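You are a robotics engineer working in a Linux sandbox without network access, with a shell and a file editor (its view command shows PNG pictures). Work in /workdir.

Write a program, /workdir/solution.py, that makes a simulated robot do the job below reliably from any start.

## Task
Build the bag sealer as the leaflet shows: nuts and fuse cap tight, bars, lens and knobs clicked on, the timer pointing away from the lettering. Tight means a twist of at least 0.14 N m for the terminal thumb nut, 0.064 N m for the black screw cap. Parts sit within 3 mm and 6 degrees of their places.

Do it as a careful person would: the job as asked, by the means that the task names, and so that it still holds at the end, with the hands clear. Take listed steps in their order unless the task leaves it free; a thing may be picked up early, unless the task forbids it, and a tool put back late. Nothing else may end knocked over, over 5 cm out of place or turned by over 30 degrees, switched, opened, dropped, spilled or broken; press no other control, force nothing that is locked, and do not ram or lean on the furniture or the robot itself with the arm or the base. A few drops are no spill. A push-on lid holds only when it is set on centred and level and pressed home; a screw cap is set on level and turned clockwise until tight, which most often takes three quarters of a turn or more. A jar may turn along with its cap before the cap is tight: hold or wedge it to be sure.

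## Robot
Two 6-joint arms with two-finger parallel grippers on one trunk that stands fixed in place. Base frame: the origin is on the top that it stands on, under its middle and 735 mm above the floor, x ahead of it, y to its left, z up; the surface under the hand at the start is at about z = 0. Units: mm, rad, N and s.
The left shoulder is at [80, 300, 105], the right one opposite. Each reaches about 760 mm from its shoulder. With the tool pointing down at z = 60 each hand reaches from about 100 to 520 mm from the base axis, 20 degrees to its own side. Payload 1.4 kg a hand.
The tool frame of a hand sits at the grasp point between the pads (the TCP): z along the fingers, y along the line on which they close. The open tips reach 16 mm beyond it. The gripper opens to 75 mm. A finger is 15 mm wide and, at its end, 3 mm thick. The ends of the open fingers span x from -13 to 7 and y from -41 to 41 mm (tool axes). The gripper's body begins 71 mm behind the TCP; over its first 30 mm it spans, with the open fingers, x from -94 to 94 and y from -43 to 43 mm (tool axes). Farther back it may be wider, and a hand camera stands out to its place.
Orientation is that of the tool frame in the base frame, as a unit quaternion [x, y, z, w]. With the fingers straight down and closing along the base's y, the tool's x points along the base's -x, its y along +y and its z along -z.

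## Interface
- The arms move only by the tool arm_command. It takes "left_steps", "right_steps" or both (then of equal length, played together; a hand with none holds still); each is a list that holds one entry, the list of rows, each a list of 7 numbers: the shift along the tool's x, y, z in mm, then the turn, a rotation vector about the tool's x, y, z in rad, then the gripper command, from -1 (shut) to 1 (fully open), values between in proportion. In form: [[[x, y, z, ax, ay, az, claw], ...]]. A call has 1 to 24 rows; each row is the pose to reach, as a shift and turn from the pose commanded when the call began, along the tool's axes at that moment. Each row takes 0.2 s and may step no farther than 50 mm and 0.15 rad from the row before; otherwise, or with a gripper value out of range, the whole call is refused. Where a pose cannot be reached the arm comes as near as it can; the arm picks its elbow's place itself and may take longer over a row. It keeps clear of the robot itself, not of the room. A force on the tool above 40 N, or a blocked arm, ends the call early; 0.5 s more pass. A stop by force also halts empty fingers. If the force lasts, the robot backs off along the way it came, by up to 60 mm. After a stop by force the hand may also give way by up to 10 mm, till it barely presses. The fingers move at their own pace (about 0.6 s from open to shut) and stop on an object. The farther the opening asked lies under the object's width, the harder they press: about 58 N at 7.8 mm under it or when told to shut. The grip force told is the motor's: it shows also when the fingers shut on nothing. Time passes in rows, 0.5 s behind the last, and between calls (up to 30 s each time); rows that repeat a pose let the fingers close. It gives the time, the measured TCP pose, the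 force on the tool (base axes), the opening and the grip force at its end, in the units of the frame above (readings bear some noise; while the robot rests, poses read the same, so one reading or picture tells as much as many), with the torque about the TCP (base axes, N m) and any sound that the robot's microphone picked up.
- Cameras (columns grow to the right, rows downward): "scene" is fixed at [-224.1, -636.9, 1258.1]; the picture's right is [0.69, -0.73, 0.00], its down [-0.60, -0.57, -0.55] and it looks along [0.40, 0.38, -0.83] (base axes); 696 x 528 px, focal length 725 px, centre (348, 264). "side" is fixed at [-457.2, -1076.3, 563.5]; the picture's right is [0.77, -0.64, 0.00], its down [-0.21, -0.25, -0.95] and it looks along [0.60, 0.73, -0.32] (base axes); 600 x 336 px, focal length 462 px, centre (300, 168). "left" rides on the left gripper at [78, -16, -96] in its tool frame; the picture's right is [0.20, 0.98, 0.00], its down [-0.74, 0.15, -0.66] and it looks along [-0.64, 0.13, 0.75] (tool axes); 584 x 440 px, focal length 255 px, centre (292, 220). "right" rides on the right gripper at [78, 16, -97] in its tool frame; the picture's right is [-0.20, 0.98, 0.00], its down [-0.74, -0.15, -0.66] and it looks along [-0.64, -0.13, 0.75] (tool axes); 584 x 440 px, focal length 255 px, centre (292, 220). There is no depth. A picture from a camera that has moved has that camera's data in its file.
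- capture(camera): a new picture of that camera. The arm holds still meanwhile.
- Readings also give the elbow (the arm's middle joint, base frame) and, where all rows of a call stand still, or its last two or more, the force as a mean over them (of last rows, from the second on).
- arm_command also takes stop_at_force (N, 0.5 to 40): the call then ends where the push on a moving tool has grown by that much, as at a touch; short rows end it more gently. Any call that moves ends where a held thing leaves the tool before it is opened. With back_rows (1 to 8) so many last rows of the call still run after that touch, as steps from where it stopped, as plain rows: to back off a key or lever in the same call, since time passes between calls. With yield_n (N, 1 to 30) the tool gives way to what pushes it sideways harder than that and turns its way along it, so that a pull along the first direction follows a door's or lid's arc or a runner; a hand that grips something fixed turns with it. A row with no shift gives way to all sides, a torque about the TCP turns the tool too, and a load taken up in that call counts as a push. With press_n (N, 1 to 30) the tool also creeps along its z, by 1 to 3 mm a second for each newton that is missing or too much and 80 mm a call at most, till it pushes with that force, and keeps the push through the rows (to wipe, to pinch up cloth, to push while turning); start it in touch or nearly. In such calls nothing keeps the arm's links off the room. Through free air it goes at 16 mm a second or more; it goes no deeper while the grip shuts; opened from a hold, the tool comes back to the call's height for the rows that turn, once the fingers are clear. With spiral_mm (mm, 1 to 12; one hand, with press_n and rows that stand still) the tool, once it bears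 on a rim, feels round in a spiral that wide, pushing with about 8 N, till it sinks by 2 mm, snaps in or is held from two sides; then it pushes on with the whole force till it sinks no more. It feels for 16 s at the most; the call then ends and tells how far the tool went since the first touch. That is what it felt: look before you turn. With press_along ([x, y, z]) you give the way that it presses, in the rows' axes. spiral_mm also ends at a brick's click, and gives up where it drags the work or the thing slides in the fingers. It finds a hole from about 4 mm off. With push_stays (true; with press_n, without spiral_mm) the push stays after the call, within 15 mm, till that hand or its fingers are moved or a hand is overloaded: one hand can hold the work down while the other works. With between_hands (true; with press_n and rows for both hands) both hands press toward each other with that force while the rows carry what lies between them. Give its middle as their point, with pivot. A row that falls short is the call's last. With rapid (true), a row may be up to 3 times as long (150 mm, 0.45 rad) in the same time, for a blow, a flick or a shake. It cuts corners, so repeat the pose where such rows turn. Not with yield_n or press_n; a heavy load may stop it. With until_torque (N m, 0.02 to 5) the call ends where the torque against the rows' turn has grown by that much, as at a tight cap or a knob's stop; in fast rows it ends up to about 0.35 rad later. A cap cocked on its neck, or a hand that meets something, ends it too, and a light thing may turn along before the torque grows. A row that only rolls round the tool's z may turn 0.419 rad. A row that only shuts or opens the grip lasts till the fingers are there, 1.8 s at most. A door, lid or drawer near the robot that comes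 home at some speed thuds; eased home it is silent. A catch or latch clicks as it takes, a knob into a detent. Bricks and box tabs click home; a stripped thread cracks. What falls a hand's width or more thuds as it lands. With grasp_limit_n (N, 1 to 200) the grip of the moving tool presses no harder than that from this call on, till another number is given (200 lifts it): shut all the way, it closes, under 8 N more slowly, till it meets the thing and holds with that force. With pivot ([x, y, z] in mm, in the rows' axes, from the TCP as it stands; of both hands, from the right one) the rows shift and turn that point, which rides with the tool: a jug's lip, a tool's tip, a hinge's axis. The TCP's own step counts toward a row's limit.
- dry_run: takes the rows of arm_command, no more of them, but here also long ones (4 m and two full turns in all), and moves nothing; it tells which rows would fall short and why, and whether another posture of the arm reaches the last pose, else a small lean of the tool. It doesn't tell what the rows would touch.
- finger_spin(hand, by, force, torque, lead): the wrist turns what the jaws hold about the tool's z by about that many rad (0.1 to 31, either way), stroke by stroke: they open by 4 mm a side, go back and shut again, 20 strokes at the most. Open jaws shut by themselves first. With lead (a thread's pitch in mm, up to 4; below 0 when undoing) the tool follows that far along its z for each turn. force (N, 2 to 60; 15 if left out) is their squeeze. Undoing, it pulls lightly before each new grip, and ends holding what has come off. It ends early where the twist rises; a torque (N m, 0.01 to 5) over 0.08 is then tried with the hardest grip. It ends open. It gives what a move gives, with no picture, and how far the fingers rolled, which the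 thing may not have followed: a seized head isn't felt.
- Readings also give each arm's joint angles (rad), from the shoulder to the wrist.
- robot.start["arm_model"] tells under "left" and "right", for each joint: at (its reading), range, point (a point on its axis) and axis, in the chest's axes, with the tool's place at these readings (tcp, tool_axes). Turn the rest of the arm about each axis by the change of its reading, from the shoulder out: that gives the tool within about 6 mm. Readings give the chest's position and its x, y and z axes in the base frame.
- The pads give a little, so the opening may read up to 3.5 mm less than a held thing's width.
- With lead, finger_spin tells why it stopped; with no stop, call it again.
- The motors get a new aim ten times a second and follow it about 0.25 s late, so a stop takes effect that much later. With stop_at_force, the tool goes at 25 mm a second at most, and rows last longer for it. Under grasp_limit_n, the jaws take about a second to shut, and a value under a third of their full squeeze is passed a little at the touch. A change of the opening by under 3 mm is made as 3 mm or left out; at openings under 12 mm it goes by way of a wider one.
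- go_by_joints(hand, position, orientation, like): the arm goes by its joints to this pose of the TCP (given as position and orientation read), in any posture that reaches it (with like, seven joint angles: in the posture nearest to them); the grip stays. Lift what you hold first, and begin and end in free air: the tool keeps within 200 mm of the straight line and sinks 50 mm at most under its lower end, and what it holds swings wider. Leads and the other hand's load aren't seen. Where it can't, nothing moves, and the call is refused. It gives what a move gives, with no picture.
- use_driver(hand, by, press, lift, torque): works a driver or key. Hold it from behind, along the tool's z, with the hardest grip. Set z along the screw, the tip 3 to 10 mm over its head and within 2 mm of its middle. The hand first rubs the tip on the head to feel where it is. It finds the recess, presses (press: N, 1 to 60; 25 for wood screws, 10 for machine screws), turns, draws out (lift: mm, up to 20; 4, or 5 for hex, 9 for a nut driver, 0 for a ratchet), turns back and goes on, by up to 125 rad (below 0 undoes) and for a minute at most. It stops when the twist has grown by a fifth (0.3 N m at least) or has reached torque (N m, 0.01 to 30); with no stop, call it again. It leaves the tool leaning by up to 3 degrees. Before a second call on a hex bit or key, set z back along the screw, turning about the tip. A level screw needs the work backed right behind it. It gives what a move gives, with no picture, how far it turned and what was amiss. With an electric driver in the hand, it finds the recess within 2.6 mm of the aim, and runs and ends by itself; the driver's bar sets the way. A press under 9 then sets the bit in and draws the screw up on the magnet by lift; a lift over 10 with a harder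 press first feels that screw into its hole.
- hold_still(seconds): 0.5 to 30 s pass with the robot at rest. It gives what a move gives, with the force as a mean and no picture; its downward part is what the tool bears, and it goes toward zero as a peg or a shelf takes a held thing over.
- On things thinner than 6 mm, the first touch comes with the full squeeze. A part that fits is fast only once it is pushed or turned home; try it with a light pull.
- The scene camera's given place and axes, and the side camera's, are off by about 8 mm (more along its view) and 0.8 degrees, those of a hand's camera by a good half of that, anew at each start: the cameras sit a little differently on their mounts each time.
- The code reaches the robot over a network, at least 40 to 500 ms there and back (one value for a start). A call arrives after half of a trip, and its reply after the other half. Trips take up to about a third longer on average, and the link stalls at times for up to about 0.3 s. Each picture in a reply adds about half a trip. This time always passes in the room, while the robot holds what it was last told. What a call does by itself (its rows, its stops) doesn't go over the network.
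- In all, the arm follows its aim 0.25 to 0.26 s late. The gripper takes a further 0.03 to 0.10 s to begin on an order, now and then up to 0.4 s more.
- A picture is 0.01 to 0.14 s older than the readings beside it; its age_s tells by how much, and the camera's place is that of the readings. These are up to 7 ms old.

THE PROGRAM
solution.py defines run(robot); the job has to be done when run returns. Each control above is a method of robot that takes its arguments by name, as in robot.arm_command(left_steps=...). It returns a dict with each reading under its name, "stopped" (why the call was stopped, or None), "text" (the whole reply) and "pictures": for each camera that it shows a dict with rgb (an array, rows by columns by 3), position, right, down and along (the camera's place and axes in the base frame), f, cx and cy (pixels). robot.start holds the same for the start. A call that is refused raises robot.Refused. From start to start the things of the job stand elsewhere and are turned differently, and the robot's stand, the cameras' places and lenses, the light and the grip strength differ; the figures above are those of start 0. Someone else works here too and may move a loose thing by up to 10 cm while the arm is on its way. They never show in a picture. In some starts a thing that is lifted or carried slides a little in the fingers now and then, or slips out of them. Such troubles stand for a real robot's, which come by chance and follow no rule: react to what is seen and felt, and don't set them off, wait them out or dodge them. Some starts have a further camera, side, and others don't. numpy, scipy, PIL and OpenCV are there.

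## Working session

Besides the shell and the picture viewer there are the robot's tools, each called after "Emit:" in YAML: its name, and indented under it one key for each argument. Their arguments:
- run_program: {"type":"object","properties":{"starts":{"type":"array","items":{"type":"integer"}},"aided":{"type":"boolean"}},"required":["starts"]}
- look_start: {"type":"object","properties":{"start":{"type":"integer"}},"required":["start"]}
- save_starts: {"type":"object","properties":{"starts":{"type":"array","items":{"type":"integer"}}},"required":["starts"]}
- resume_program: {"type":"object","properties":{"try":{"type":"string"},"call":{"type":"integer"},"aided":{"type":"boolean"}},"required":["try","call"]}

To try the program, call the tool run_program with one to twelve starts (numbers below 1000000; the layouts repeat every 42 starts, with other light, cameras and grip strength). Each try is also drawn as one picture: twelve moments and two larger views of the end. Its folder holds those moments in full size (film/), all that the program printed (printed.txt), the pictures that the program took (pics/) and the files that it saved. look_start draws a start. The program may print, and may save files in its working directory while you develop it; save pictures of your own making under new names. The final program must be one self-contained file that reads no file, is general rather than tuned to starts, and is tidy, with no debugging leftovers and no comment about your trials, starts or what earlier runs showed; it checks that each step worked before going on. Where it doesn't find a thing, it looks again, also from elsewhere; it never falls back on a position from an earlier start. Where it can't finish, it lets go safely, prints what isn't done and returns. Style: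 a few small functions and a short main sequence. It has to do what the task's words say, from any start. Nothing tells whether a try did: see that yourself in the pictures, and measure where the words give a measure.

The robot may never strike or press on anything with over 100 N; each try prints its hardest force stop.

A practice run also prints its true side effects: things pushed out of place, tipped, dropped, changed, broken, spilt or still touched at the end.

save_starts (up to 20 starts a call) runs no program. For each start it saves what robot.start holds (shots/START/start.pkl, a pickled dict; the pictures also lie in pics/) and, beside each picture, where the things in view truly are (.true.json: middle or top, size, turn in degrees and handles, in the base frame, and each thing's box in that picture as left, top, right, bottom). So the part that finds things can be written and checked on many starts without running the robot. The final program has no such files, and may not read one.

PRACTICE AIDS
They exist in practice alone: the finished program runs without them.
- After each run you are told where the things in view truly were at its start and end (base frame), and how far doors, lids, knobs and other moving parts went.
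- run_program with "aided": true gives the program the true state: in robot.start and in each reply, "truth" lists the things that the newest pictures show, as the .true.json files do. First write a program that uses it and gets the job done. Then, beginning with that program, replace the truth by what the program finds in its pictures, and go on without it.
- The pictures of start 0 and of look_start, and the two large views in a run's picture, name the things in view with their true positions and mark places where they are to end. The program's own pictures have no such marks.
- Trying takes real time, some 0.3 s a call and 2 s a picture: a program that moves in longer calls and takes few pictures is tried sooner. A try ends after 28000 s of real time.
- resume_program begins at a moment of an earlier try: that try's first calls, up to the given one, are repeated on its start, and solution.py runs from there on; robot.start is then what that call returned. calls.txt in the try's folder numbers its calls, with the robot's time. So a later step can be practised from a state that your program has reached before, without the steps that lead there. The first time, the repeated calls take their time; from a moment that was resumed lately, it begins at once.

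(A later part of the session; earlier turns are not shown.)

```bash
cd /workdir && ls && wc -l src/* && cat src/j_move.py src/k_main.py
```

```text
__pycache__
dev.py
kin.py
lg.sh
mk.sh
mkfinal.py
mont.py
ov.sh
pics
pk.sh
runs
shots
sn.py
solution.py
src
start0
tmp
   152 src/a_geom.py
    62 src/b_kin.py
   211 src/c_see.py
    93 src/d_models.py
    42 src/e1.py
    26 src/e10.py
    23 src/e11.py
    12 src/e12.py
    60 src/e13.py
    10 src/e2.py
    27 src/e3.py
    36 src/e4.py
    23 src/e5.py
    29 src/e6.py
    15 src/e7.py
    18 src/e8.py
    12 src/e9.py
    15 src/e_cal.py
   232 src/f_arm.py
   322 src/g_plan.py
   171 src/h_cell.py
   304 src/i_find.py
   316 src/j_move.py
   109 src/k_main.py
    25 src/x_arm0.py
    56 src/x_core.py
    53 src/x_dev.py
    20 src/x_filter.py
    25 src/x_log.py
    52 src/x_truth.py
    94 src/x_vis0.py
  2645 total


# ---------------------------------------------------------------- taking a part and laying it down

def clamped(part, grip, hold):
    """How a part that lies between the open fingers will sit once they have shut on it."""
    rolls = part.round and abs(grip.tool[2, 1]) < 0.5
    axis, contact = hold[:3, :3] @ (Z if rolls else grip.tool[:3, 1]), place(hold, grip.contact)
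    return pose(contact * [1, 0, 1], np.cross(axis, unit(axis * [1, 0, 1]) if rolls else Y)) @ pose(-contact) @ hold


def reach_for(cell, arm, part, grip):
    """Comes down round a part step by step, looking at it after each. False if it proves to lie the other way round."""
    known, views, lean = part.T, [], 0.5 if part.steady else 4
    arm.open(cell.ground(part).opening(known @ grip.tool, grip.width))
    top = cell.approach(arm, known @ grip.tool, 40)
    cov = doubt((3, 3, 2 * part.sharp), (lean, lean, 4 if part.round else 1.5), inv(known) @ pose(place(known, part.middle)))
    if part.round:
        cov[5] = cov[:, 5] = 0
    for height in [*range(top, 30, -25), 14, 0]:
        goal = arm.raised(part.T @ grip.tool, height)
        arm.creep(goal)
        if height < 30:
            arm.settle(arm.forward(goal), place(inv(grip.tool), part.ends(0) / 3 + grip.contact), 1.2)
        views.append(arm.look())
        found = fit(part.shape, known, cov, views, cell.scenery(part), (0.3, 0.1), 300)
        part.T = pointed(part, moved(known, found.steps[-1]), views[-1:], 30)
        log('    see h%d'%height,np.array(found.supports)*100, twist(inv(known)@part.T)*DEG, 'miss', twist(inv(arm.tool)@part.T@grip.tool)*DEG)
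        snap(views[-1],[(part.shape,part.T)],'p_'+part.name)
        if found.supports[-1] < 0.6 * part.sure:
            raise Trouble(f"the {part.name} is not where it was")
        if height == 14 and turn_round(part, views):
            arm.creep(arm.raised(arm.tool, 30))
            return False
    return True


def pick(cell, arm, part, grip):
    """Grips the part that lies between the fingers, lifts it and looks how it sits."""
    arm.hold = arm.taken = clamped(part, grip, inv(arm.tool) @ part.T)
    arm.grip, arm.source = grip, part.T
    if norm(place(arm.hold, grip.contact) - place(inv(grip.tool), grip.contact)) > 4.5:
        raise Trouble(f"the fingers did not get round the {part.name}")
    arm.shut(max(part.squeeze, 45 * (abs(grip.contact[0]) > 80)))
    log('  gap', arm.gap, 'width', grip.width, arm.reply[arm.side+'_grasp_force'])
    if not arm.holds:
        arm.open(grip.width + 10)
        raise Trouble(f"the fingers did not shut on the {part.name} alone")
    arm.load, part.T, part.handled = part, None, True
    if within(arm, part.depth):
        draw_out(arm)
    arm.creep(arm.raised(arm.tool, 25))
    cell.measure(arm, arm.look())


def release(cell, arm):
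    """Opens the fingers and takes them away: upward, or backward where one of them lies under the part."""
    part, tool = arm.load, arm.tool
    part.T, part.steady, arm.load = arm.held, False, None
    arm.open(min(cell.ground(part).opening(tool, arm.grip.width), arm.grip.width + 12))
    under = abs(tool[2, 1])
    arm.creep(arm.raised(tool @ at(0, 0, -8 - 25 * under), 20 * (1 - under)))


def set_down(cell, arm, T):
    """Lays the held part down in about this pose, which may be a little aslant, and lets it go."""
    part, tool = arm.load, T @ inv(arm.hold)
    if np.isinf(effort(arm, tool[None], cell.ground(), arm.grip.width)):
        tool = T @ arm.grip.tool
    floor = place(landed(cell, part, T), part.points)[:, 2].min()
    top = cell.approach(arm, tool, 25)
    cell.measure(arm, arm.look())
    tool = at(0, 0, floor - place(tool @ arm.hold, part.points)[:, 2].min()) @ tool
    tool = at(0, 0, max(0, -1 - cell.ground().clearance(tool, arm.gap + 6, 1))) @ tool
    for height in (*range(top, 10, -20), 3, -2):
        arm.creep(arm.raised(tool, height), 3)
    release(cell, arm)
    part.T = landed(cell, part, part.T)


# ---------------------------------------------------------------- putting a part in its place

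# where to try a part, in mm from its seat: along the camera's view, where a picture tells least, and across it
PECKS = np.array([(0, 0), (0.9, 0.4), (0, -0.4), (1.8, 0), (-0.9, 0), (2.8, 0), (0, 0.9), (0, -0.9), (-1.8, 0)])


def heights(arm, seat):
    """How far the ends of the held part still are from a seat, along the way in."""
    return place(inv(seat) @ arm.held, arm.load.ends(0))[:, 2]


def within(arm, height):
    """Whether the held part is on its way in, at less than this height over its seat."""
    ends = arm.load.ends(0)
    misses = place(inv(arm.load.goal) @ arm.held @ arm.load.symmetries, ends) - ends
    return ((norm(misses[..., :2] * arm.load.care, axis=2) < 5.5) & (misses[..., 2] > -3.5) & (misses[..., 2] < height)).all(1).any()


def way_in(arm, entry):
    """The turn, for each mm, of the one joint that moves the part's tip most nearly along its way in; and a frame with z along that move."""
    _, axes, points = arm.chain.links(arm.joints(entry @ inv(arm.hold)))
    moves = np.cross(axes, place(entry, arm.load.tip * Z) - points) @ entry[:3, :3]
    k = 1 if entry[2, 2] > 0.9 else abs(unit(moves)[:5, 2]).argmax()
    return np.eye(6)[k] / moves[k, 2], entry @ pose(turn=np.cross(Z, unit(moves[k] / moves[k, 2])))


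def before(arm, entry, distance):
    """The joint angles that hold the part this far before its entry: the last 8 mm on the arc of one joint, the rest above."""
    q = arm.joints(entry @ inv(arm.hold)) + min(distance, 8) * way_in(arm, entry)[0]
    return arm.raised(arm.forward(q), max(distance - 8, 0))


def take_bearings(cell, arm):
    """Looks where the hand is, how the part sits in it, and how the thing stands that is to take the part."""
    view, base = cell.locate(arm), arm.load.base
    cell.measure(arm, view)
    if base is not cell.body:
        others = cell.scenery(base) + [(arm.load.shape, arm.held)]
        base.T = fit(base.shape, base.T, doubt((0.5, 0.5, 0.3), (0.7, 1, 0.4)), [view], others, count=800).T
        log('    base',twist(inv(base.goal)@base.T)*DEG)


def line_up(cell, arm, spot, care):
    """Brings the part to 5 mm before a spot over its seat, till the picture shows it there; care weighs the miss in x and y."""
    part = arm.load
    for _ in range(5):
        take_bearings(cell, arm)
        entry = part.goal @ pose(spot)
        goal, points = arm.forward(before(arm, entry, 5)), place(arm.hold, part.ends(part.tip))
        frame = way_in(arm, entry)[1][:3, :3] * [*care, 1]
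        miss = (place(goal, points) - place(arm.tool, points)) @ frame
        log('  miss', miss.ravel(), 'tilt %.1f'%angle(goal[:3,2],arm.tool[:3,2]), 't', arm.reply['t'])
        if norm(miss[:, :2], axis=1).max() < 0.55 and abs(miss[:, 2]).max() < 2.8:
            return
        arm.settle(goal, points, 0.4, frame)
    if abs(miss).max() > 5:
        raise Trouble(f"the {part.name} does not come over its place")


def enter(arm, entry):
    """Moves the part 3 mm past an entry by one joint alone, so that friction keeps the other joints where they are."""
    rate, length = -way_in(arm, entry)[0], heights(arm, entry).mean() + 3
    aim, q = arm.chain.solve(np.array([arm.aim, arm.read]))[0]
    steps = np.outer(np.minimum(np.arange(2, max(length, 0) + 4, 2), length), rate)
    arm.play(np.where(rate != 0, q + arm.lead(q, np.sign(rate)) + steps, aim))


def wiggle(arm, force):
    """Pushes lightly and rocks the wrist round, to free a part that has caught."""
    push, around = arm.strain(force), np.arange(16) * np.pi / 4
    rocking = np.outer(np.cos(around), [0, 0, 0, 1, 0, 0]) + np.outer(np.sin(around), [0, 0, 0, 0, 1, 1])
    arm.bear(np.vstack([push + rocking * (arm.lead(arm.q, np.ones(6)) + 0.008), push, push]))


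def slide_in(arm, seat):
    """Feeds the part toward its seat, to its stop or till it will go no farther."""
    part, least, stalls = arm.load, np.inf, 0
    while (left := heights(arm, seat).mean() - part.stop) > 0.8:
        step = min(left + 2, 6)
        stalls = 0 if left < least - 0.3 * step else stalls + 1
        if stalls and (left < 2.5 or stalls > 2 or part.hinged):
            return
        if stalls:
            wiggle(arm, -seat[:3, 2] * (4 * stalls if part.push else 4))
            state(arm,seat,'  wiggled')
        least, left = min(least, left), heights(arm, seat).mean() - part.stop
        arm.creep(arm.joints(seat @ at(0, 0, part.stop + max(left - step, -2)) @ inv(arm.hold)), 2.5)
        state(arm,seat,'  slid')


def insert(cell, arm):
    """Brings the held part before its seat, slides it in and pushes it home; where it catches, draws back and aims anew."""
    part, entry = arm.load, arm.load.goal @ at(0, 0, arm.load.depth)
    top = cell.approach(arm, arm.forward(before(arm, entry, 8)), 20)
    take_bearings(cell, arm)
    for distance in (*range(top + 8, 15, -20), 6):
        arm.creep(before(arm, entry, distance))
    away, pushes = unit(-(inv(arm.hold) @ arm.mount)[:3, 3] * [1, 1, 0]), 0
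    for offset in PECKS @ [away, np.cross(Z, away)]:
        line_up(cell, arm, offset + part.depth * Z, part.care)
        seat, arm.sounds = part.goal @ pose(offset), ""
        state(arm,seat,'  lined')
        enter(arm, seat @ at(0, 0, part.depth))
        state(arm,seat,'  entered')
        slide_in(arm, seat)
        take_bearings(cell, arm)
        state(arm,part.goal,'  looked')
        truth_log(cell,arm,part)
        if arm.clicked or within(arm, part.guided):
            if bed(cell, arm) if part.hinged else push_home(arm):
                return
            pushes += 1
        draw_out(arm)
        if pushes > 2 or angle(arm.hold[:3, 2], arm.grip.tool[2, :3]) > 8:
            break
    if part.name == "pin":
        cell.lever.done, cell.lever.suspect = False, True
    raise Trouble(f"the {part.name} does not go in")


def bed(cell, arm):
    """Lowers the lever's hub into its saddle and works it to the bottom, to which it does not slide by itself. True if it lies there."""
    part = arm.load
    arm.creep(before(arm, part.goal, 7))
    line_up(cell, arm, Z, (1, 0.3))
    state(arm,part.goal,'  over bed')
    enter(arm, part.goal @ pose(Z))
    state(arm,part.goal,'  entered bed')
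    truth_log(cell,arm,part)
    for shift in (-5, 5, 0):
        arm.creep(arm.joints(part.goal @ at(shift, 0, -4) @ inv(arm.hold)), 2.5)
        state(arm,part.goal,'  rocked')
        truth_log(cell,arm,part)
    arm.relax()
    take_bearings(cell, arm)
    state(arm,part.goal,'  bedded')
    truth_log(cell,arm,part)
    return within(arm, 6)


def draw_out(arm):
    """Takes the held part back along its way in, to before its entry."""
    part, tool, now = arm.load, arm.tool, heights(arm, arm.load.goal).mean()
    for height in np.r_[now + 12:part.depth:12, part.depth + 7]:
        arm.creep(arm.joints(pose((height - now) * part.goal[:3, 2]) @ tool))


def push_home(arm):
    """Pushes the part harder and harder, till a step past its click or with the most that it needs. False if it does not stay clicked."""
    way, forces = -arm.held[:3, 2], range(10, arm.load.push + 1, 4)
    try:
        for force in forces:
            last = arm.clicked or force == forces[-1]
            arm.press(force * way)
            state(arm,arm.load.goal,'  push %d'%force)
            if heights(arm, arm.load.goal).mean() < -8 - force / 4:
                raise Trouble(f"the {arm.load.name} gives way")
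            if last:
                arm.relax()
                state(arm,arm.load.goal,'  relaxed')
                if arm.clicked:
                    break
    except Trouble:
        arm.relax()
    return arm.clicked or not arm.load.clicks


def inspect(cell, arm, part, height):
    """Looks where a part lies that has been let go and should be this high over its seat."""
    view, frame = cell.locate(arm), pose(part.middle)
    exact, loose = (fit(part.shape, T, doubt(mm, degrees, frame), [view], cell.scenery(part), count=500)
                    for T, mm, degrees in ((part.goal @ at(0, 0, height), (0.7, 0.7, 0.4), 1), (part.T, (2.5, 2.5, 2), 3)))
    found, least = (loose, 0.48) if loose.support > exact.support + 0.06 else (exact, 0.33)
    part.T = found.T
    log('  inspect %.2f %.2f'%(exact.support,loose.support),twist(inv(part.goal)@exact.T)*DEG,twist(inv(part.goal)@loose.T)*DEG)
    snap(view,[(part.shape,part.T)],'r_'+part.name)
    truth_log(cell,arm,part)
    if found.support < least:
        part.forget()
        raise Trouble(f"the {part.name} is not where it was let go")


def in_place(part, height):
    """Whether a part is seen to lie at its seat, or no more than this high over it."""
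    ends, slack = (part.ends(0), 2.3) if part.name == "pin" else (part.ends(part.middle[2]), 1)
    for T in inv(part.goal) @ part.T @ part.symmetries:
        miss = place(T, ends) - ends
        if angle(T[:3, 2], Z) < 8 * slack and norm(miss[:, :2], axis=1).max() < 2.4 * slack and miss[:, 2].mean() < height + 2.4 * slack:
            return True
    return False


# ---------------------------------------------------------------- screwing

IDLE_TWIST = 0.11  # N m that the joints' friction may add to the reading


def stroke(arm, part, path):
    """Grips the part, turns it along a path and opens. True if it resists with more twist than it needs, or the grip slips on it."""
    arm.shut(part.squeeze)
    if not arm.holds:
        raise Trouble(f"the fingers did not shut on the {part.name} alone")
    try:
        arm.trace(path + arm.strain(-2 * Z))
        tight = arm.reply[arm.side + "_wrist_torque"][2] > part.twist + IDLE_TWIST
    except Trouble as trouble:
        if "left the tool" not in str(trouble):
            raise
        tight = True
    r=arm.reply; log('  stroke',tight,'gap',arm.gap,r[arm.side+'_grasp_force'],'torque',r[arm.side+'_wrist_torque'],'F',r[arm.side+'_wrist_force'],'lag',arm.lag*1000,'t',r['t'])
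    arm.open(arm.grip.width + 12)
    return tight


def tighten(cell, part):
    """Turns a nut or cap clockwise, stroke by stroke, down its thread and on till it has three times been felt to be tight."""
    arm, grip, tools = best_stroke(cell, part)
    log('stroke',arm.side,len(tools)*7.5,'lean %.0f'%angle(tools[0,:3,2],-Z))
    arm.open(grip.width + 12)
    top = cell.approach(arm, tools[0], 25)
    cell.locate(arm)
    for height in (*range(top, 10, -20), 0):
        arm.creep(arm.raised(tools[0], height))
    cell.locate(arm)
    path, tight, arm.grip = arm.solve(tools)[0], 0, grip
    for _ in range(11 * 48 // len(tools)):
        arm.settle(tools[0], place(inv(grip.tool), [grip.contact]), 1.5)
        part.thread -= (len(tools) - 1) / 48
        tight += stroke(arm, part, path) and part.thread < 0
        if tight == 3:
            break
        arm.trace(path[abs(path - arm.q).max(1).argmin() + 1::-1])
    arm.creep(arm.raised(arm.tool, 25))
    inspect(cell, arm, part, 0)
    if tight < 3 or not in_place(part, 0):
        raise Trouble(f"the {part.name} does not come tight")


# ---------------------------------------------------------------- the job

def look_round(cell):
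    """Finds the furniture and all parts that are not yet mounted."""
    cell.survey()
    find_furniture(cell)
    for part in cell.parts:
        if part.done:
            part.T = part.goal
        elif part.name == "fuse" and part.T is None:
            part.T = cell.trays[1].T @ SOCKET @ at(0, 0, 6)
    seek(cell, [part for part in cell.parts if not part.done], cell.views)
    cell.known = True
    dev_report(cell)


def let_go(cell):
    """Puts back what a hand still holds, and lifts both hands."""
    for arm in cell.arms:
        with contextlib.suppress(Trouble):
            if arm.load and norm((arm.held - arm.load.goal)[:3, 3]) < arm.load.depth + 4:
                draw_out(arm)
        with contextlib.suppress(Trouble):
            if arm.load and arm.holds:
                set_down(cell, arm, arm.source)
        with contextlib.suppress(Trouble):
            if arm.claw < -0.99:
                if arm.load:
                    arm.load.T, arm.load = cell.ground().drop(arm.load, arm.held), None
                arm.open(arm.gap + 12)
            arm.creep(arm.raised(arm.tool, 30))


def move(cell, part):
    """One move of a part: into its place, or to where it can be gripped better."""
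    try:
        arm, grip, part.T, goal, final = checked_plan(cell, part)
        part.shun(arm, grip)
        if not reach_for(cell, arm, part, grip):
            return
    except Trouble:
        part.forget()
        raise
    pick(cell, arm, part, grip)
    if not final:
        set_down(cell, arm, goal)
        truth_log(cell,arm,part)
        return
    part.seat = inv(part.base.T) @ goal
    insert(cell, arm)
    try:
        release(cell, arm)
    finally:
        part.done, part.suspect = part.clicks and arm.clicked, False
    truth_log(cell,arm,part)
    if not part.clicks:
        inspect(cell, arm, part, part.loose)


def advance(cell, part):
    """Takes a part one step nearer to being mounted."""
    if part.T is None:
        for other in cell.parts:
            other.T = other.T if other.done else None
        part.sure *= 0.95
        raise Trouble(f"the {part.name} is not to be seen")
    if part.clicks or part.suspect or not in_place(part, part.loose):
        return move(cell, part)
    if part.twist:
        tighten(cell, part)
    part.done = True


def build(cell):
    """Mounts the parts in their order; after any trouble, looks round anew and goes on from what is there."""
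    while part := next((part for part in cell.parts if not part.done), None):
        if not part.tries: log('==',part.name,'t',max(a.reply['t'] for a in cell.arms),'cpu %.0f'%time.process_time())
        dev_cap(cell)
        part.tries += 1
        if part.tries > 18:
            raise Trouble(f"the {part.name} could not be mounted")
        try:
            if not cell.known or part.T is None:
                look_round(cell)
            advance(cell, part)
        except Trouble as trouble:
            log('TROUBLE',trouble)
            print(f"Looking round anew, as {trouble}.")
            let_go(cell)
            cell.known = False
        if part.done:
            part.T = part.goal


def run(robot):
    watch(robot)
    cell = Cell(robot)
    try:
        build(cell)
        print("The sealer is built.")
    except Trouble as trouble:
        print(f"Stopped, as {trouble}. Not done:", ", ".join(part.name for part in cell.parts if not part.done))
        let_go(cell)
    for arm in cell.arms:
        with contextlib.suppress(Trouble):
            cell.travel(arm, posture(arm, *PARKED))
    log('end t',max(a.reply['t'] for a in cell.arms),'cpu',time.process_time())
```

```bash
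cd /workdir && cat src/d_models.py && cat mkfinal.py && grep -n "squeeze" src/[a-k]_*.py
```

```text
# ---------------------------------------------------------------- the gripper and the things of the job

def fingers(gap, grow=0.0):
    """Two wedges, from sections: z, back x, offset of the pad, thickness."""
    sections = [(15.8 + grow, -4.5, 0, 2.6), (10.5, -9.7, 0, 3.9), (-8.5, -25.4, 0.65, 5.9), (-53, -68, 4.9, 20.1), (-61.5, -76, 5.15, 20.2)]
    shape = Shape([Solid([(x, side * (gap / 2 + y), z) for z, back, pad, thick in sections[k:k + 2]
                          for x, y in ((6 + grow, pad - grow), (6 + grow, pad + thick + grow),
                                       (back - grow, 0.77 * pad - grow), (back - grow, pad + 0.7 * thick + grow))], BLACK)
                   for side in (-1, 1) for k in range(4)])
    z = shape.points[shape.ends, 2]
    shape.crease &= (abs(z[:, 0] - z[:, 1]) > 1) | (z.max(1) < -61)
    return shape


DECK = 62.0
SEAL, HINGE = at(68, 12, DECK), at(-150, 12, DECK + 30)
SPRING_PEG, HOLDER, LAMP, DIAL = at(-48, 12, DECK), at(-40, -37, DECK), at(12, -40, DECK), at(-98, -33, DECK)
SOCKET = at(-65, -80)


def body_shape():
    """The sealer's body: x runs from the hinge to the seal, and the lettering faces -y."""
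    solids = [box((-175, 175), (-54.85, 54.85), (3.1, DECK), TEAL, 4.1),
              lathe([(4.7, 0), (4.7, 14.2), (3.6, 17.7)], STEEL, SPRING_PEG),
              rod(10.9, 0, 5.2, BLACK, HOLDER), rod(7, 5.2, 19.2, BLACK, HOLDER),
              lathe([(4.4, 0), (4.4, 6), (3, 8.8)], CREAM, LAMP),
              rod(6, 0, 1.8, STEEL, DIAL), lathe([(2.85, 1.8), (2.85, 10.2), (2, 12.6)], STEEL, DIAL, 12)]
    for k in range(8):
        half = 1.0 if k else 1.6
        solids.append(box((16.1, 20.8), (-half, half), (0, 0.3), WHITE, frame=DIAL @ turn(Z, 90 - k * 270 / 7)))
    cheek = [(13.7 * np.cos(a), 13.7 * np.sin(a)) for a in np.linspace(0, np.pi, 11)] + [(-13.7, -30), (13.7, -30)]
    saddle = [(0, -30), (0, -17.1), (9.8, -7.1), (16.9, -7.1), (16.9, -30)]
    for half in (np.eye(4), turn(Z, 180)):
        seal, hinge = SEAL @ half, HINGE @ half
        solids += [box((-50, 50), (16.1, 26.5), (0, 1.4), STEEL, frame=seal),
                   box((65.55, 68.45), (-10.3, 10.3), (0, 6.4), STEEL, frame=seal),
                   rod(6.9, 0, 15.7, BRASS, seal @ at(82)), rod(2.3, 15.7, 32.2, BRASS, seal @ at(82)),
                   Solid(place(hinge, [(x, y, z) for x, z in cheek for y in (13.75, 19.55)]), TEAL),
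                   Solid(place(hinge, [(x, y, z) for x, z in saddle for y in (-13.6, 13.6)]), TEAL)]
        for side in (-1, 1):
            solids += [box((55.8, 65.55), (7.75 * side, 10.3 * side), (0, 6.4), STEEL, frame=seal),
                       lathe([(2.05, 1.4), (2.05, 9.3), (1.2, 11.2)], STEEL, seal @ at(36 * side, 18.8), 12)]
    return Shape(solids)


def tray_outline(colour):
    """Only the outline of a tray, since its rim shows several lines close together."""
    shape = Shape([box((-105, 105), (-120, 120), (0, 10.3), colour, 1.2)])
    shape.crease[:] = False
    return shape


def tray_shape(colour):
    solids = [box((-104, 104), (-119, 119), (1, 6), colour)]
    for k in (-1, 1):
        solids += [box((-105, 105), (116 * k, 120 * k), (0, 10.3), colour), box((101 * k, 105 * k), (-120, 120), (0, 10.3), colour)]
    if colour == BLUE:
        solids += [box((x - 3, x + 3), (17, 47), (6, 15), BLUE) for x in (-50, 50)]
        solids += [rod(radius, 6, top, BLUE, at(x, -75)) for x, radius, top in ((-60, 1.7, 11), (0, 1.7, 11), (60, 4, 18))]
    else:
        solids += [box((50, 70), (y - 2, y + 2), (6, 15), GREY) for y in (-9, 16)] + [rod(8, 6, 14, GREY, SOCKET)]
    return Shape(solids)


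def hole(radius, z, colour, frame=np.eye(4)):
    """The mouth of a hole, as a flat spot on a face."""
    return lathe([(radius, z - 0.15), (radius, z + 0.15)], colour, frame, 14)


LEAFLET = Shape([box((0, 1.5), (-212, 212), (1, 300), WHITE, frame=turn(Y, 27.5))])
REST = Shape([box((15, 215), (-25, 25), (-26, -7), TAN)])
SIDES, ACROSS = (-1, 1), turn(X, 90)
SHAPES = {name: Shape(solids) for name, solids in {
    "insulator": [box((-64.9, 64.9), (-6.9, 6.9), (0.2, 15.9), WHITE)],
    "strip": [box((-75, 75), (-3.05, 3.05), (0.5, 1.1), STEEL), *(rod(7.7, 0.2, 3.6, COPPER, at(82 * k)) for k in SIDES),
              *(hole(3.65, 3.6, STEEL, at(82 * k)) for k in SIDES)],
    "nut": [rod(6, 0, 4.5, BRASS), rod(10.35, 4.5, 14, BRASS), hole(3.5, 0, BRASS), hole(3.5, 14, BRASS)],
    "cover": [box((-54.1, 54.1), (-9.55, 9.55), (0.7, 19.6), TAN),
              *(box((-54.1, 54.1), (9.55 * k, 15.2 * k), (0.3, 0.9), TAN) for k in SIDES)],
    "bar": [box((-50, 50), (-7.8, 7.8), (0, 8), STEEL), box((-12.7, 12.7), (-4.7, 4.7), (6.5, 30), BLACK, 1.5),
            *(hole(3, z, STEEL, at(36 * k)) for k in SIDES for z in (0, 8))],
    "spring": [rod(8.4, 0.5, 40.5, STEEL)],
    "fuse": [rod(2.9, 0, 6, STEEL), rod(2.85, 6, 26, CREAM), rod(2.9, 26, 32, STEEL)],
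    "timer": [lathe([(13.85, 0), (13.85, 16.4), (12.45, 18)], CREAM), hole(4, 0, CREAM)],
    "lens": [lathe([(7.75, 0), (7.75, 10), (7.3, 12.5), (5.4, 15), (2, 16.4)], ORANGE), hole(5, 0, ORANGE)],
    "cap": [lathe([(11.55, 0.1), (11.55, 26.2), (10.75, 29.8)], BLACK)],
    "lever": [box((5, 289.8), (-12.7, 12.7), (-5.9, 10.5), TEAL, 1.2), rod(12.1, -12.6, 12.6, TEAL, ACROSS),
              box((-39, -9), (-12.65, 12.65), (-2.2, 16.5), STEEL, 1.2),
              lathe([(4.8, 10.5), (4.8, 19.6), (4, 22.5)], STEEL, at(262), 12)],
    "pin": [rod(8.7, 0, 17.9, RED), lathe([(2.7, 0), (2.7, -43.5), (1.4, -45.9)], STEEL, sides=12)],
    "knob": [rod(9, 0, 17, BLACK), lathe([(14, 17), (19.45, 21.3), (19.45, 29.8), (17.05, 34)], BLACK)]}.items()}
"""Builds the tidy solution from src/ by dropping the development lines."""
import ast, builtins, re, symtable, sys
DEV = r"\s*(if found: |if not part\.tries: |r=arm\.reply; )?(log|snap|state|crept|nudged|heard|truth_log|dev_report|dev_cap|watch)\("
text = "".join(open(f"/workdir/src/{n}.py").read() for n in "a_geom b_kin c_see d_models e_cal f_arm g_plan h_cell i_find j_move k_main".split())
text = "".join(line for line in text.splitlines(True) if not re.match(DEV, line))
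out = sys.argv[1] if len(sys.argv) > 1 else "/workdir/solution.py"
open(out, "w").write(text)
top = symtable.symtable(text, out, "exec")
known = {s.get_name() for s in top.get_symbols() if s.is_assigned() or s.is_imported()} | set(dir(builtins))
def walk(t):
    for s in t.get_symbols():
        if s.is_global() and s.is_referenced() and s.get_name() not in known: print("UNDEFINED", s.get_name(), t.get_name())
    for c in t.get_children(): walk(c)
walk(top)
words = re.findall(r"[A-Za-z_]\w*", text)
for node in ast.walk(ast.parse(text)):
    name = node.name if isinstance(node, (ast.FunctionDef, ast.ClassDef)) else node.id if isinstance(node, ast.Name) and isinstance(node.ctx, ast.Store) else node.attr if isinstance(node, ast.Attribute) and isinstance(node.ctx, ast.Store) else None
    if name and words.count(name) < 2 and name not in ("run", "__init__"): print("UNUSED", name)
print(len(text.splitlines()), "lines; longest", max(map(len, text.splitlines())))
src/g_plan.py:40:    def __init__(self, name, base, seat, depth, stop, turns, holds, squeeze, push=0, twist=0.0, thread=0):
src/g_plan.py:43:        self.squeeze, self.push, self.clicks, self.twist, self.thread = squeeze, push, push > 20, twist, thread
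src/j_move.py:44:    arm.shut(max(part.squeeze, 45 * (abs(grip.contact[0]) > 80)))
src/j_move.py:280:    arm.shut(part.squeeze)
```

```bash
cd /workdir && cat src/f_arm.py src/h_cell.py
```

```text
# ---------------------------------------------------------------- one arm

# by how many mrad each motor trails: on its own, and more for each 300 mm at which its joint bears the wrist
FRICTION = np.array([[7.5, -3.85, 2, 8.4, 13, 13], [0, 21.1, 15.2, 34, 0, 0]])
SAG = np.array([[0, 1, -2.5, 0, 0, 0], [0, -3.5, 0, 0, 0, 0]])
STIFFNESS = np.array([80, 80, 80, 10, 10, 10]) * 1000
UP = np.array([0, -1.0, 0, 0, 0, 0])


class Trouble(Exception):
    """A step did not work."""


class Arm:
    """An arm and its camera. Poses are true ones, except for read and aim, which are those of the motors."""

    def __init__(self, robot, side):
        self.robot, self.side, self.sign, self.flaws = robot, side, 1 if side == "left" else -1, FLAW_MEAN
        self.chain = Chain(robot.start["arm_model"][side], np.array(robot.start["chest position"]))
        self.claw, self.extra, self.sounds, self.refused = 1.0, np.zeros((2, 2, 6)), "", []
        self.note(robot.start)
        self.aim = self.read
        self.given = self.mount = inv(self.read) @ camera_pose(robot.start["pictures"][side])
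        self.gain, self.offset = np.ones(3), np.eye(4)
        self.other = self.load = self.grip = self.source = self.hold = self.taken = None

    def note(self, reply):
        side = self.side
        self.q = np.array(reply[side + "_joint angles"])[JOINTS]
        self.read = pose(reply[side + "_position"], Rotation.from_quat(reply[side + "_orientation"]).as_rotvec())
        self.gap, self.reply = reply[side + "_finger_gap"], reply
        self.sounds += str(reply.get("heard", ""))
        heard(self)

    def flaw(self, q):
        return moved(np.eye(4), flaw_slopes(self.chain, q) @ self.flaws)

    @property
    def lag(self):
        return np.linalg.lstsq(self.chain.jacobian(self.q), twist(inv(self.read) @ self.aim), rcond=None)[0]

    @property
    def geared(self):
        """The reading, less the play of the gears toward the side that each motor pulls to."""
        return moved(self.read, -self.chain.jacobian(self.q) @ (PLAY * np.tanh(self.lag / 0.004)))

    @property
    def tool(self):
        return self.offset @ self.geared @ self.flaw(self.q)

    @property
    def held(self):
        return self.tool @ self.hold

    @property
    def holds(self):
        return abs(self.gap - self.grip.width + 1) < 2.8

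    @property
    def clicked(self):
        return max(self.sounds.rfind("snap"), self.sounds.rfind("click")) > self.sounds.rfind("pop")

    def solve(self, poses, rounds=2):
        """The joint readings that truly bring the tool to these poses, and the room that the joints have left."""
        q, room = self.chain.solve(poses)
        for _ in range(rounds):
            q, room = self.chain.solve(inv(self.offset) @ poses @ inv(self.flaw(q)))
        return q, room

    def joints(self, tool):
        return self.solve(tool)[0][0]

    def forward(self, q):
        return self.offset @ self.chain.forward(q) @ self.flaw(q)

    def lead(self, q, way):
        """How far ahead the motors must aim for the joints to move this way against their friction."""
        _, axes, points = self.chain.links(q)
        lever = abs((np.cross(Z, points[..., 4:5, :] - points) * axes).sum(-1)) / 300
        return (way * np.maximum(FRICTION[0] + FRICTION[1] * lever, 7.5) + abs(way) * (SAG[0] + SAG[1] * lever)) / 1000

    def ask(self, control, rows, **options):
        try:
            return control(**{self.side + "_steps": [rows]}, **options)
        except self.robot.Refused as refusal:
            raise Trouble(f"the {self.side} arm refused a move: {refusal}") from refusal

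    def send(self, aims, **options):
        """Plays the aims as rows."""
        for first in range(0, len(aims), 24):
            rows = [[*map(float, twist(inv(self.aim) @ aim)), self.claw] for aim in aims[first:first + 24]]
            self.note(self.ask(self.robot.arm_command, rows, **options))
            self.aim = aims[first:first + 24][-1]
            if self.reply["stopped"] or "out of reach" in self.reply["text"]:
                short, self.aim, why = twist(inv(self.read) @ self.aim), self.read, self.reply["stopped"]
                self.anchor()
                if why or norm(short[:3]) > 25 or norm(short[3:]) > 0.2:
                    raise Trouble(f"the {self.side} arm was stopped: {why or 'out of reach'}")
            elif "leant" in self.reply["text"]:
                raise Trouble(f"the {self.side} arm touched something")

    def reaches(self, route, tool, gap):
        """Asks the robot whether the hand can come down from a route to a pose, with the lead that this takes, without meeting it."""
        route, q = np.array([self.q, *route]), self.joints(tool)
        marks = np.cumsum([0, *norm(np.diff(route, axis=0), axis=1)])
        path = np.transpose([np.interp(np.linspace(0, marks[-1], 15)[1:], marks, angles) for angles in route.T])
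        path = np.vstack([path, q, q + 1.2 * self.lead(q, np.tanh((q - route[-1]) / 0.01))])
        steps = np.array([twist(inv(self.aim) @ T) for T in self.chain.forward(path)])
        for last, step in itertools.pairwise(steps[:, 3:]):
            step[:] = min(step, step - 2 * np.pi * unit(step), key=lambda same: norm(same - last))
        rows = [[*map(float, step), min(1.0, 2 * gap / 75 - 1)] for step in steps]
        text = self.ask(self.robot.dry_run, rows)["text"]
        short = "15 (" in text or "16 (" in text
        self.refused += [tool] * short
        log('    dry',short,text[:150])
        return not short

    def play(self, path, **options):
        """Aims at these joint angles in turn, with rows put in between where a step is too long for one."""
        rows = [self.chain.solve(self.aim)[0][0]]
        for goal in path:
            step = twist(inv(self.chain.forward(rows[-1])) @ self.chain.forward(goal))
            rows += list(np.linspace(rows[-1], goal, int(max(norm(step[:3]) / 40, norm(step[3:]) / 0.145)) + 2)[1:])
        self.send(self.chain.forward(np.array(rows[1:])), **options)

    def follow(self, path, pace=30.0):
        """Goes through the joint angles of a path, easing in and out, at pace mm a row at most."""
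        for goal in path:
            start = self.chain.solve(self.aim)[0][0]
            between = self.chain.forward(np.linspace(start, goal, 21))
            steps = np.array([twist(inv(a) @ b) for a, b in zip(between, between[1:])])
            rows = int(25 * max(norm(steps[:, :3], axis=1).max() / pace, norm(steps[:, 3:], axis=1).max() / 0.14)) + 1
            share = np.arange(1, rows + 1) / rows
            share -= 0.22 * np.sin(2 * np.pi * share) / (2 * np.pi)
            self.play(start + np.outer(share, goal - start))

    def trace(self, path):
        """Runs through joint angles that lie close together, leading each joint past its friction."""
        self.play(path + self.lead(path, np.tanh(np.gradient(path, axis=0) / 0.003)))

    def open(self, gap):
        self.claw = min(1.0, 2 * gap / 75 - 1)
        self.send([self.aim])

    def shut(self, force):
        self.claw = -1.0
        self.send([self.aim], grasp_limit_n=force)

    def raised(self, tool, height):
        """The joint angles that lift a pose: straight up where the arm can, curving away from its foot if that is near, else by the shoulder."""
        outward = (tool[:3, 3] - self.chain.points[0]) * [1, 1, 0]
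        away = np.clip(5 - norm(outward) / 30, 0, 1) * height * min(height / 80, 0.5) * unit(outward)
        q, room = self.solve(np.array([pose(height * Z + away) @ tool, tool]))
        return q[0] if room[0] > 0.06 else q[1] + UP * height / max(norm(outward), 150)

    def creep(self, goal, pace=5.0):
        """Goes a short way to these joint angles, leading each joint past its friction."""
        change = goal - self.chain.solve(self.geared)[0][0]
        change *= abs(change) > 0.002
        rows = int(max(norm(self.chain.jacobian(self.q)[:3] @ change) / pace, abs(change).max() / 0.05)) + 1
        start = self.chain.solve(self.read)[0][0]
        ramp = start + np.outer(np.r_[1:rows + 1, rows] / rows, change)
        self.play(np.vstack([ramp + self.lead(ramp, np.sign(change)), start + change]))
        crept(self,start,change)

    def strain(self, force, torque=(0, 0, 0)):
        """How far beyond their places the motors must aim for the fingertips to exert a force and a torque."""
        force, torque = np.array([force, torque]) @ self.tool[:3, :3]
        return self.chain.jacobian(self.q).T @ np.r_[force, torque + np.cross(8 * Z, force)] / STIFFNESS

    def bear(self, strains):
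        self.play(self.chain.solve(self.read)[0] + strains)

    def press(self, force):
        strain = self.strain(force)
        self.bear(np.array([(self.lag + strain) / 2, strain, strain, strain]))

    def relax(self):
        for share in (0.5, 0, 0):
            self.bear(np.array([share * self.lag] * 2))

    def anchor(self):
        """Makes sure that the motors aim where they are thought to, which a stop or a press leaves in doubt."""
        with contextlib.suppress(self.robot.Refused):
            self.note(self.robot.go_by_joints(hand=self.side, position=self.aim[:3, 3].tolist(),
                                              orientation=Rotation.from_matrix(self.aim[:3, :3]).as_quat().tolist()))

    def settle(self, goal, points, tolerance, frame=np.eye(4)):
        """Brings points that ride with the tool to where they are at the goal: roughly, then with the wrist across the frame's z."""
        self.extra[0] = 0
        for _ in range(10):
            tool, J = self.tool, self.chain.jacobian(self.q)
            miss, error = (place(goal, points) - place(tool, points)) @ frame[:3, :3], twist(inv(tool) @ goal)
            across = norm(miss[:, :2], axis=1).max()
            if across > 3.5 or abs(miss[:, 2]).max() > 2.2 or norm(error[3:]) > 0.035:
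                change = np.linalg.lstsq(J, error, rcond=None)[0]
                self.nudge(change * (abs(change) > 0.003))
            elif across > tolerance:
                moves = (J[:3, 3:].T[:, None] + np.cross(J[3:, 3:].T[:, None], points)) @ tool[:3, :3].T @ frame[:3, :2]
                change = np.linalg.lstsq(np.vstack([moves.reshape(3, -1).T, np.diag([10, 10, 20])]),
                                         np.r_[miss[:, :2].ravel(), 0, 0, 0], rcond=None)[0]
                self.nudge(np.r_[0, 0, 0, change * (abs(change) > 0.0008)])
            else:
                log('    settled',_,'%.1f'%across,miss[:,2])
                return
        log('    UNSETTLED','%.1f'%across,miss[:,2],'extra',(self.extra*1000).reshape(4,6).round().astype(int).tolist())
        self.anchor()

    def nudge(self, change):
        """Turns the joints a little: by leading them past their friction, or for the least steps by a short kick."""
        J, before, way, lag = self.chain.jacobian(self.q), self.geared, np.sign(change), self.lag
        small = abs(change) < 0.006
        kind = small.astype(int), (change > 0).astype(int), range(6)
        lead = self.lead(self.q, way) * (1 + small) + way * self.extra[kind]
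        rest = np.where((change == 0) & (abs(lag) < 0.005), lag, change)
        self.bear(np.array([rest + lead + 1.5 * small * change, *[rest + ~small * lead] * 2, rest, rest]))
        short = way * (change - np.linalg.lstsq(J, twist(inv(before) @ self.geared), rcond=None)[0])
        nudged(self,change,short*way,lag,lead,self.extra[kind])
        self.extra[kind] = np.minimum(self.extra[kind] + np.clip(np.where(small, 1.2, 0.5) * short, -0.004, 0.004), 0.025)

    def look(self):
        picture = self.robot.capture(camera=self.side)["pictures"][self.side]
        view = View(picture, self.gain, self.tool @ self.mount, [(fingers(self.gap, 0.7), inv(self.mount))])
        view.arm, view.read, view.slopes = self, self.geared, flaw_slopes(self.chain, self.q)
        return view


def camera_pose(picture):
    axes = np.transpose([picture[name] for name in ("right", "down", "along")])
    return pose(picture["position"], Rotation.from_matrix(axes).as_rotvec())


# ---------------------------------------------------------------- the work cell

SURVEY = [(0, 340, 175, 9, 0), (0, 430, 150, 13, 0), (25, 430, 150, 13, 0), (40, 340, 175, 9, 0), (15, 340, 175, 9, 0),
          (35, 230, 175, 5, 0), (30, 180, 165, 3, 100), (-10, 230, 175, 5, 0), (-30, 180, 165, 3, -100), (-55, 230, 175, 5, 0),
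          (-70, 330, 175, 9, 0), (-45, 340, 175, 9, 0), (-30, 430, 150, 13, 0), (-15, 340, 175, 9, 0)]


def true_mount(given, views):
    """Where a camera sits on its hand, by how the open fingers show in its views."""
    shape, cov = fingers(75), doubt((2.5, 2.9, 6), 0.4, given)
    starts = [given @ at(*shift) @ inv(given) for shift in itertools.product((-4, 0, 4), (-4, 0, 4), (-8, 0, 8))]
    T = max((fit(shape, T, cov, views) for T in starts), key=lambda found: found.support).T
    for _ in range(2):
        T = fit(shape, T, cov / 16, views).T
    return inv(T) @ given


class Cell:
    """The two arms and all that is known to be on the table."""

    def __init__(self, robot):
        self.arms = [Arm(robot, side) for side in ("left", "right")]
        self.arms[0].other, self.arms[1].other = self.arms[::-1]
        self.body, self.rest = Thing("body", body_shape()), Thing("rest", REST)
        self.parts = parts(self.body)
        self.lever = self.parts[-1].base
        self.trays = [Thing("tray", tray_shape(colour), outline=tray_outline(colour)) for colour in (BLUE, GREY)]
        self.obstacles = [Thing("mast", Shape([rod(55, 0, 110, BLACK, at(30, -20))]), np.eye(4))]
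        self.views, self.surveys, self.known = [], 0, False

    def things(self, *but):
        return [thing for thing in (self.body, *self.trays, self.rest, *self.parts) if thing.T is not None and thing not in but]

    def scenery(self, *but):
        return [(thing.shape, thing.T) for thing in self.things(*but)]

    def ground(self, *but):
        return Ground(self.things(*but) + self.obstacles)

    def level(self, points):
        """The height of the table, the tray or the body's deck under each point."""
        within = lambda thing, *half: (abs(place(inv(thing.T), points)[..., :2]) < half).all(-1)
        return np.maximum(DECK * within(self.body, 175, 55), 6 * (within(self.trays[0], 103, 118) | within(self.trays[1], 103, 118)))

    def hover(self, part, T):
        """How high the lowest spot of a part in this pose is over that level."""
        points = place(T, part.points)
        return points[:, 2].min() - self.level(points[points[:, 2] < points[:, 2].min() + 1].mean(0))

    def survey(self):
        """Looks over the table with each hand, each time from other places, and finds each camera's colour cast and place."""
        ground, shift, self.views = self.ground(), [8 * np.sin(2 * self.surveys), 0, 0, 0, 0], []
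        self.surveys += 1
        for arm in self.arms:
            arm.anchor()
            self.travel(arm, posture(arm, *PARKED))
            arm.open(75)
        for arm in self.arms:
            views = []
            for stop in SURVEY:
                choices = posture(arm, *np.add(stop, shift)) + np.outer(np.arange(0, 0.6, 0.05), UP)
                self.travel(arm, choices[np.argmax(ground.leeway(arm, choices, 20) > 0)])
                views.append(arm.look())
            self.travel(arm, posture(arm, *PARKED))
            gain = TABLE / np.median([tone for view in views for tone in table_tone(view.rgb)], 0)
            arm.gain = arm.gain * gain
            for view in views:
                view.rgb *= gain
                view.T, view.near = arm.given, []
            if arm.mount is arm.given:
                arm.mount = true_mount(arm.given, views[::4])
            for view in views:
                view.near = [(fingers(75, 0.7), inv(arm.mount))]
            self.views += views
        self.place_views()

    def place_views(self):
        for view in self.views:
            view.tool = moved(view.read, view.slopes @ view.arm.flaws)
            view.T = view.tool @ view.arm.mount

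    def calibrate(self, marks, blurs):
        """Finds the flaws of both arms together with the places of some large things."""
        cov = block_diag(*[np.diag(FLAW_SIZE ** 2)] * 2, *[doubt((15, 15, 0.01), (0.001, 0.001, 4))] * len(marks))
        slots = np.split(np.eye(len(cov)), np.cumsum([len(FLAW_SIZE)] * 2 + [6] * len(marks))[:-1])
        for blur in blurs:
            sights = []
            for view, (mark, slot) in itertools.product(self.views, zip(marks, slots[2:])):
                if view.pixels(place(mark.T, mark.outline.points))[1].mean() > 0.2:
                    frame = inv(mark.T) @ view.tool
                    H = slot - adjoint(frame) @ view.slopes @ slots[self.arms.index(view.arm)]
                    sights.append(Sight(view, mark.outline, mark.T, [(m.outline, m.T) for m in marks if m is not mark], H, doubt(0.5, 0.2, frame)))
            found = align(sights, cov, 400, blur, sum((FLAW_MEAN - arm.flaws) @ slot for arm, slot in zip(self.arms, slots)))
            for arm, slot in zip(self.arms, slots):
                arm.flaws = arm.flaws + slot @ found.step
            for mark, slot in zip(marks, slots[2:]):
                mark.T = moved(mark.T, slot @ found.step)
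            self.place_views()
        log('calibrated', found.support)

    def route(self, arm, goal):
        """A way to these joint angles, with the elbow opened and the shoulder raised as far as the arm and the things on the table ask."""
        ground, ends = self.ground(), np.array([arm.chain.solve(arm.aim)[0][0], goal])
        detours = [np.maximum(ends - [0, 0, bend, 0, 0, 0], np.minimum(ends, 0.15)) for bend in (0, 0.25, 0.5)]
        detour = detours[np.argmin([crowding(arm, np.linspace(*way, 20)).max() + k for k, way in enumerate(detours)])]
        for margin, lifts in itertools.product((16, 6), sorted(itertools.product((0, 0.1, 0.2, 0.35, 0.5, 0.7), repeat=2), key=sum)):
            corners = np.vstack([ends[0], detour, ends[1]]) + np.outer(np.repeat(lifts, 2), UP)
            if ground.leeway(arm, np.vstack([np.linspace(*corners[k:k + 2], n) for k, n in enumerate((4, 40, 4))]), margin).min() > 0:
                return [q for last, q in itertools.pairwise([ends[0], *corners, goal]) if (q != last).any()]
        raise Trouble(f"the {arm.side} arm has no free way")

    def travel(self, arm, goal):
        arm.offset = np.eye(4)
        arm.follow(self.route(arm, goal), 30 if arm.load else 45)
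        arm.anchor()

    def make_way(self, arm, tool):
        """Parks the other hand out of this one's way to a pose."""
        aside, parked = (posture(arm.other, *spot) for spot in (ASIDE, PARKED))
        choices = [aside] if abs(tool[1, 3] - arm.other.chain.points[0, 1]) < 170 else [aside, parked]
        if abs(choices - arm.other.q).max(1).min() > 0.1:
            self.travel(arm.other, choices[-1])

    def approach(self, arm, tool, least):
        """Goes to where the hand is safely above a pose, and gives that height."""
        self.make_way(arm, tool)
        ground = self.ground()
        height = next((h for h in range(least, 140, 10) if ground.leeway(arm, arm.raised(tool, h), 10) > 4), 140)
        self.travel(arm, arm.raised(tool, height))
        return height

    def locate(self, arm):
        """Takes a picture and corrects the hand's pose by how the body shows in it."""
        view, body, tool = arm.look(), self.body, arm.tool
        others = self.scenery(body) + ([(arm.load.shape, arm.held)] if arm.load else [])
        fits = []
        for size in itertools.takewhile(lambda _: not fits or fits[0].support < 0.6, (1.5, 5)):
            fits.append(fit(body.shape, body.T, doubt(size, size / 3, inv(body.T) @ tool), [view], others, count=1500))
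        found = fits[-1] if fits[-1].support > fits[0].support + 0.02 else fits[0]
        if found.support < 0.35:
            snap(view,[(body.shape,body.T)],'lost')
            raise Trouble("the body is not where it was")
        log('    locate',*('%.2f'%f.support for f in fits), twist(inv(tool) @ body.T @ inv(found.T) @ tool)*DEG)
        arm.offset = body.T @ inv(found.T) @ arm.offset
        view.T = arm.tool @ arm.mount
        return view

    def measure(self, arm, view):
        """Finds how the part sits in the fingers. The farther it seems to have slid in them, the better that has to show."""
        part, tool, pads = arm.load, arm.tool, pose(place(arm.taken, arm.grip.contact))
        if not arm.holds:
            raise Trouble(f"the {part.name} is not well in the fingers")

        def refit(hold, mm=1, degrees=2, across=1.0):
            cov = doubt((mm, 0.2 * across, mm if mm > 1 else part.sharp), (across, degrees, 0.7 * across), inv(hold) @ pads)
            found = fit(part.shape, tool @ hold, cov, [view], self.scenery())
            return found.support, inv(tool) @ found.T

        (best, hold), taken = refit(arm.taken), arm.taken
        log('    measure %.2f'%best, twist(inv(pads)@hold@inv(taken)@pads)*DEG)
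        for swing, mm, degrees in [(0, 4, 10)] + [(swing, 1, 2) for swing in (-5, 5, -10, 10) if not part.round]:
            support, slid = refit(refit(pads @ turn(Y, swing) @ inv(pads) @ taken, mm, degrees, 0.1)[1])
            slide = twist(inv(pads) @ slid @ inv(taken) @ pads)
            support -= 0.04 + 0.012 * norm(slide[:3]) + 0.2 * norm(slide[3:])
            if support > best:
                log('    SLID %.2f'%support, slide*DEG)
                best, hold, arm.taken = support, slid, slid
        arm.hold = inv(tool) @ pointed(part, tool @ hold, [view], 25)
        snap(view,[(part.shape,arm.held),(self.body.shape,self.body.T)],'m_'+part.name)
```

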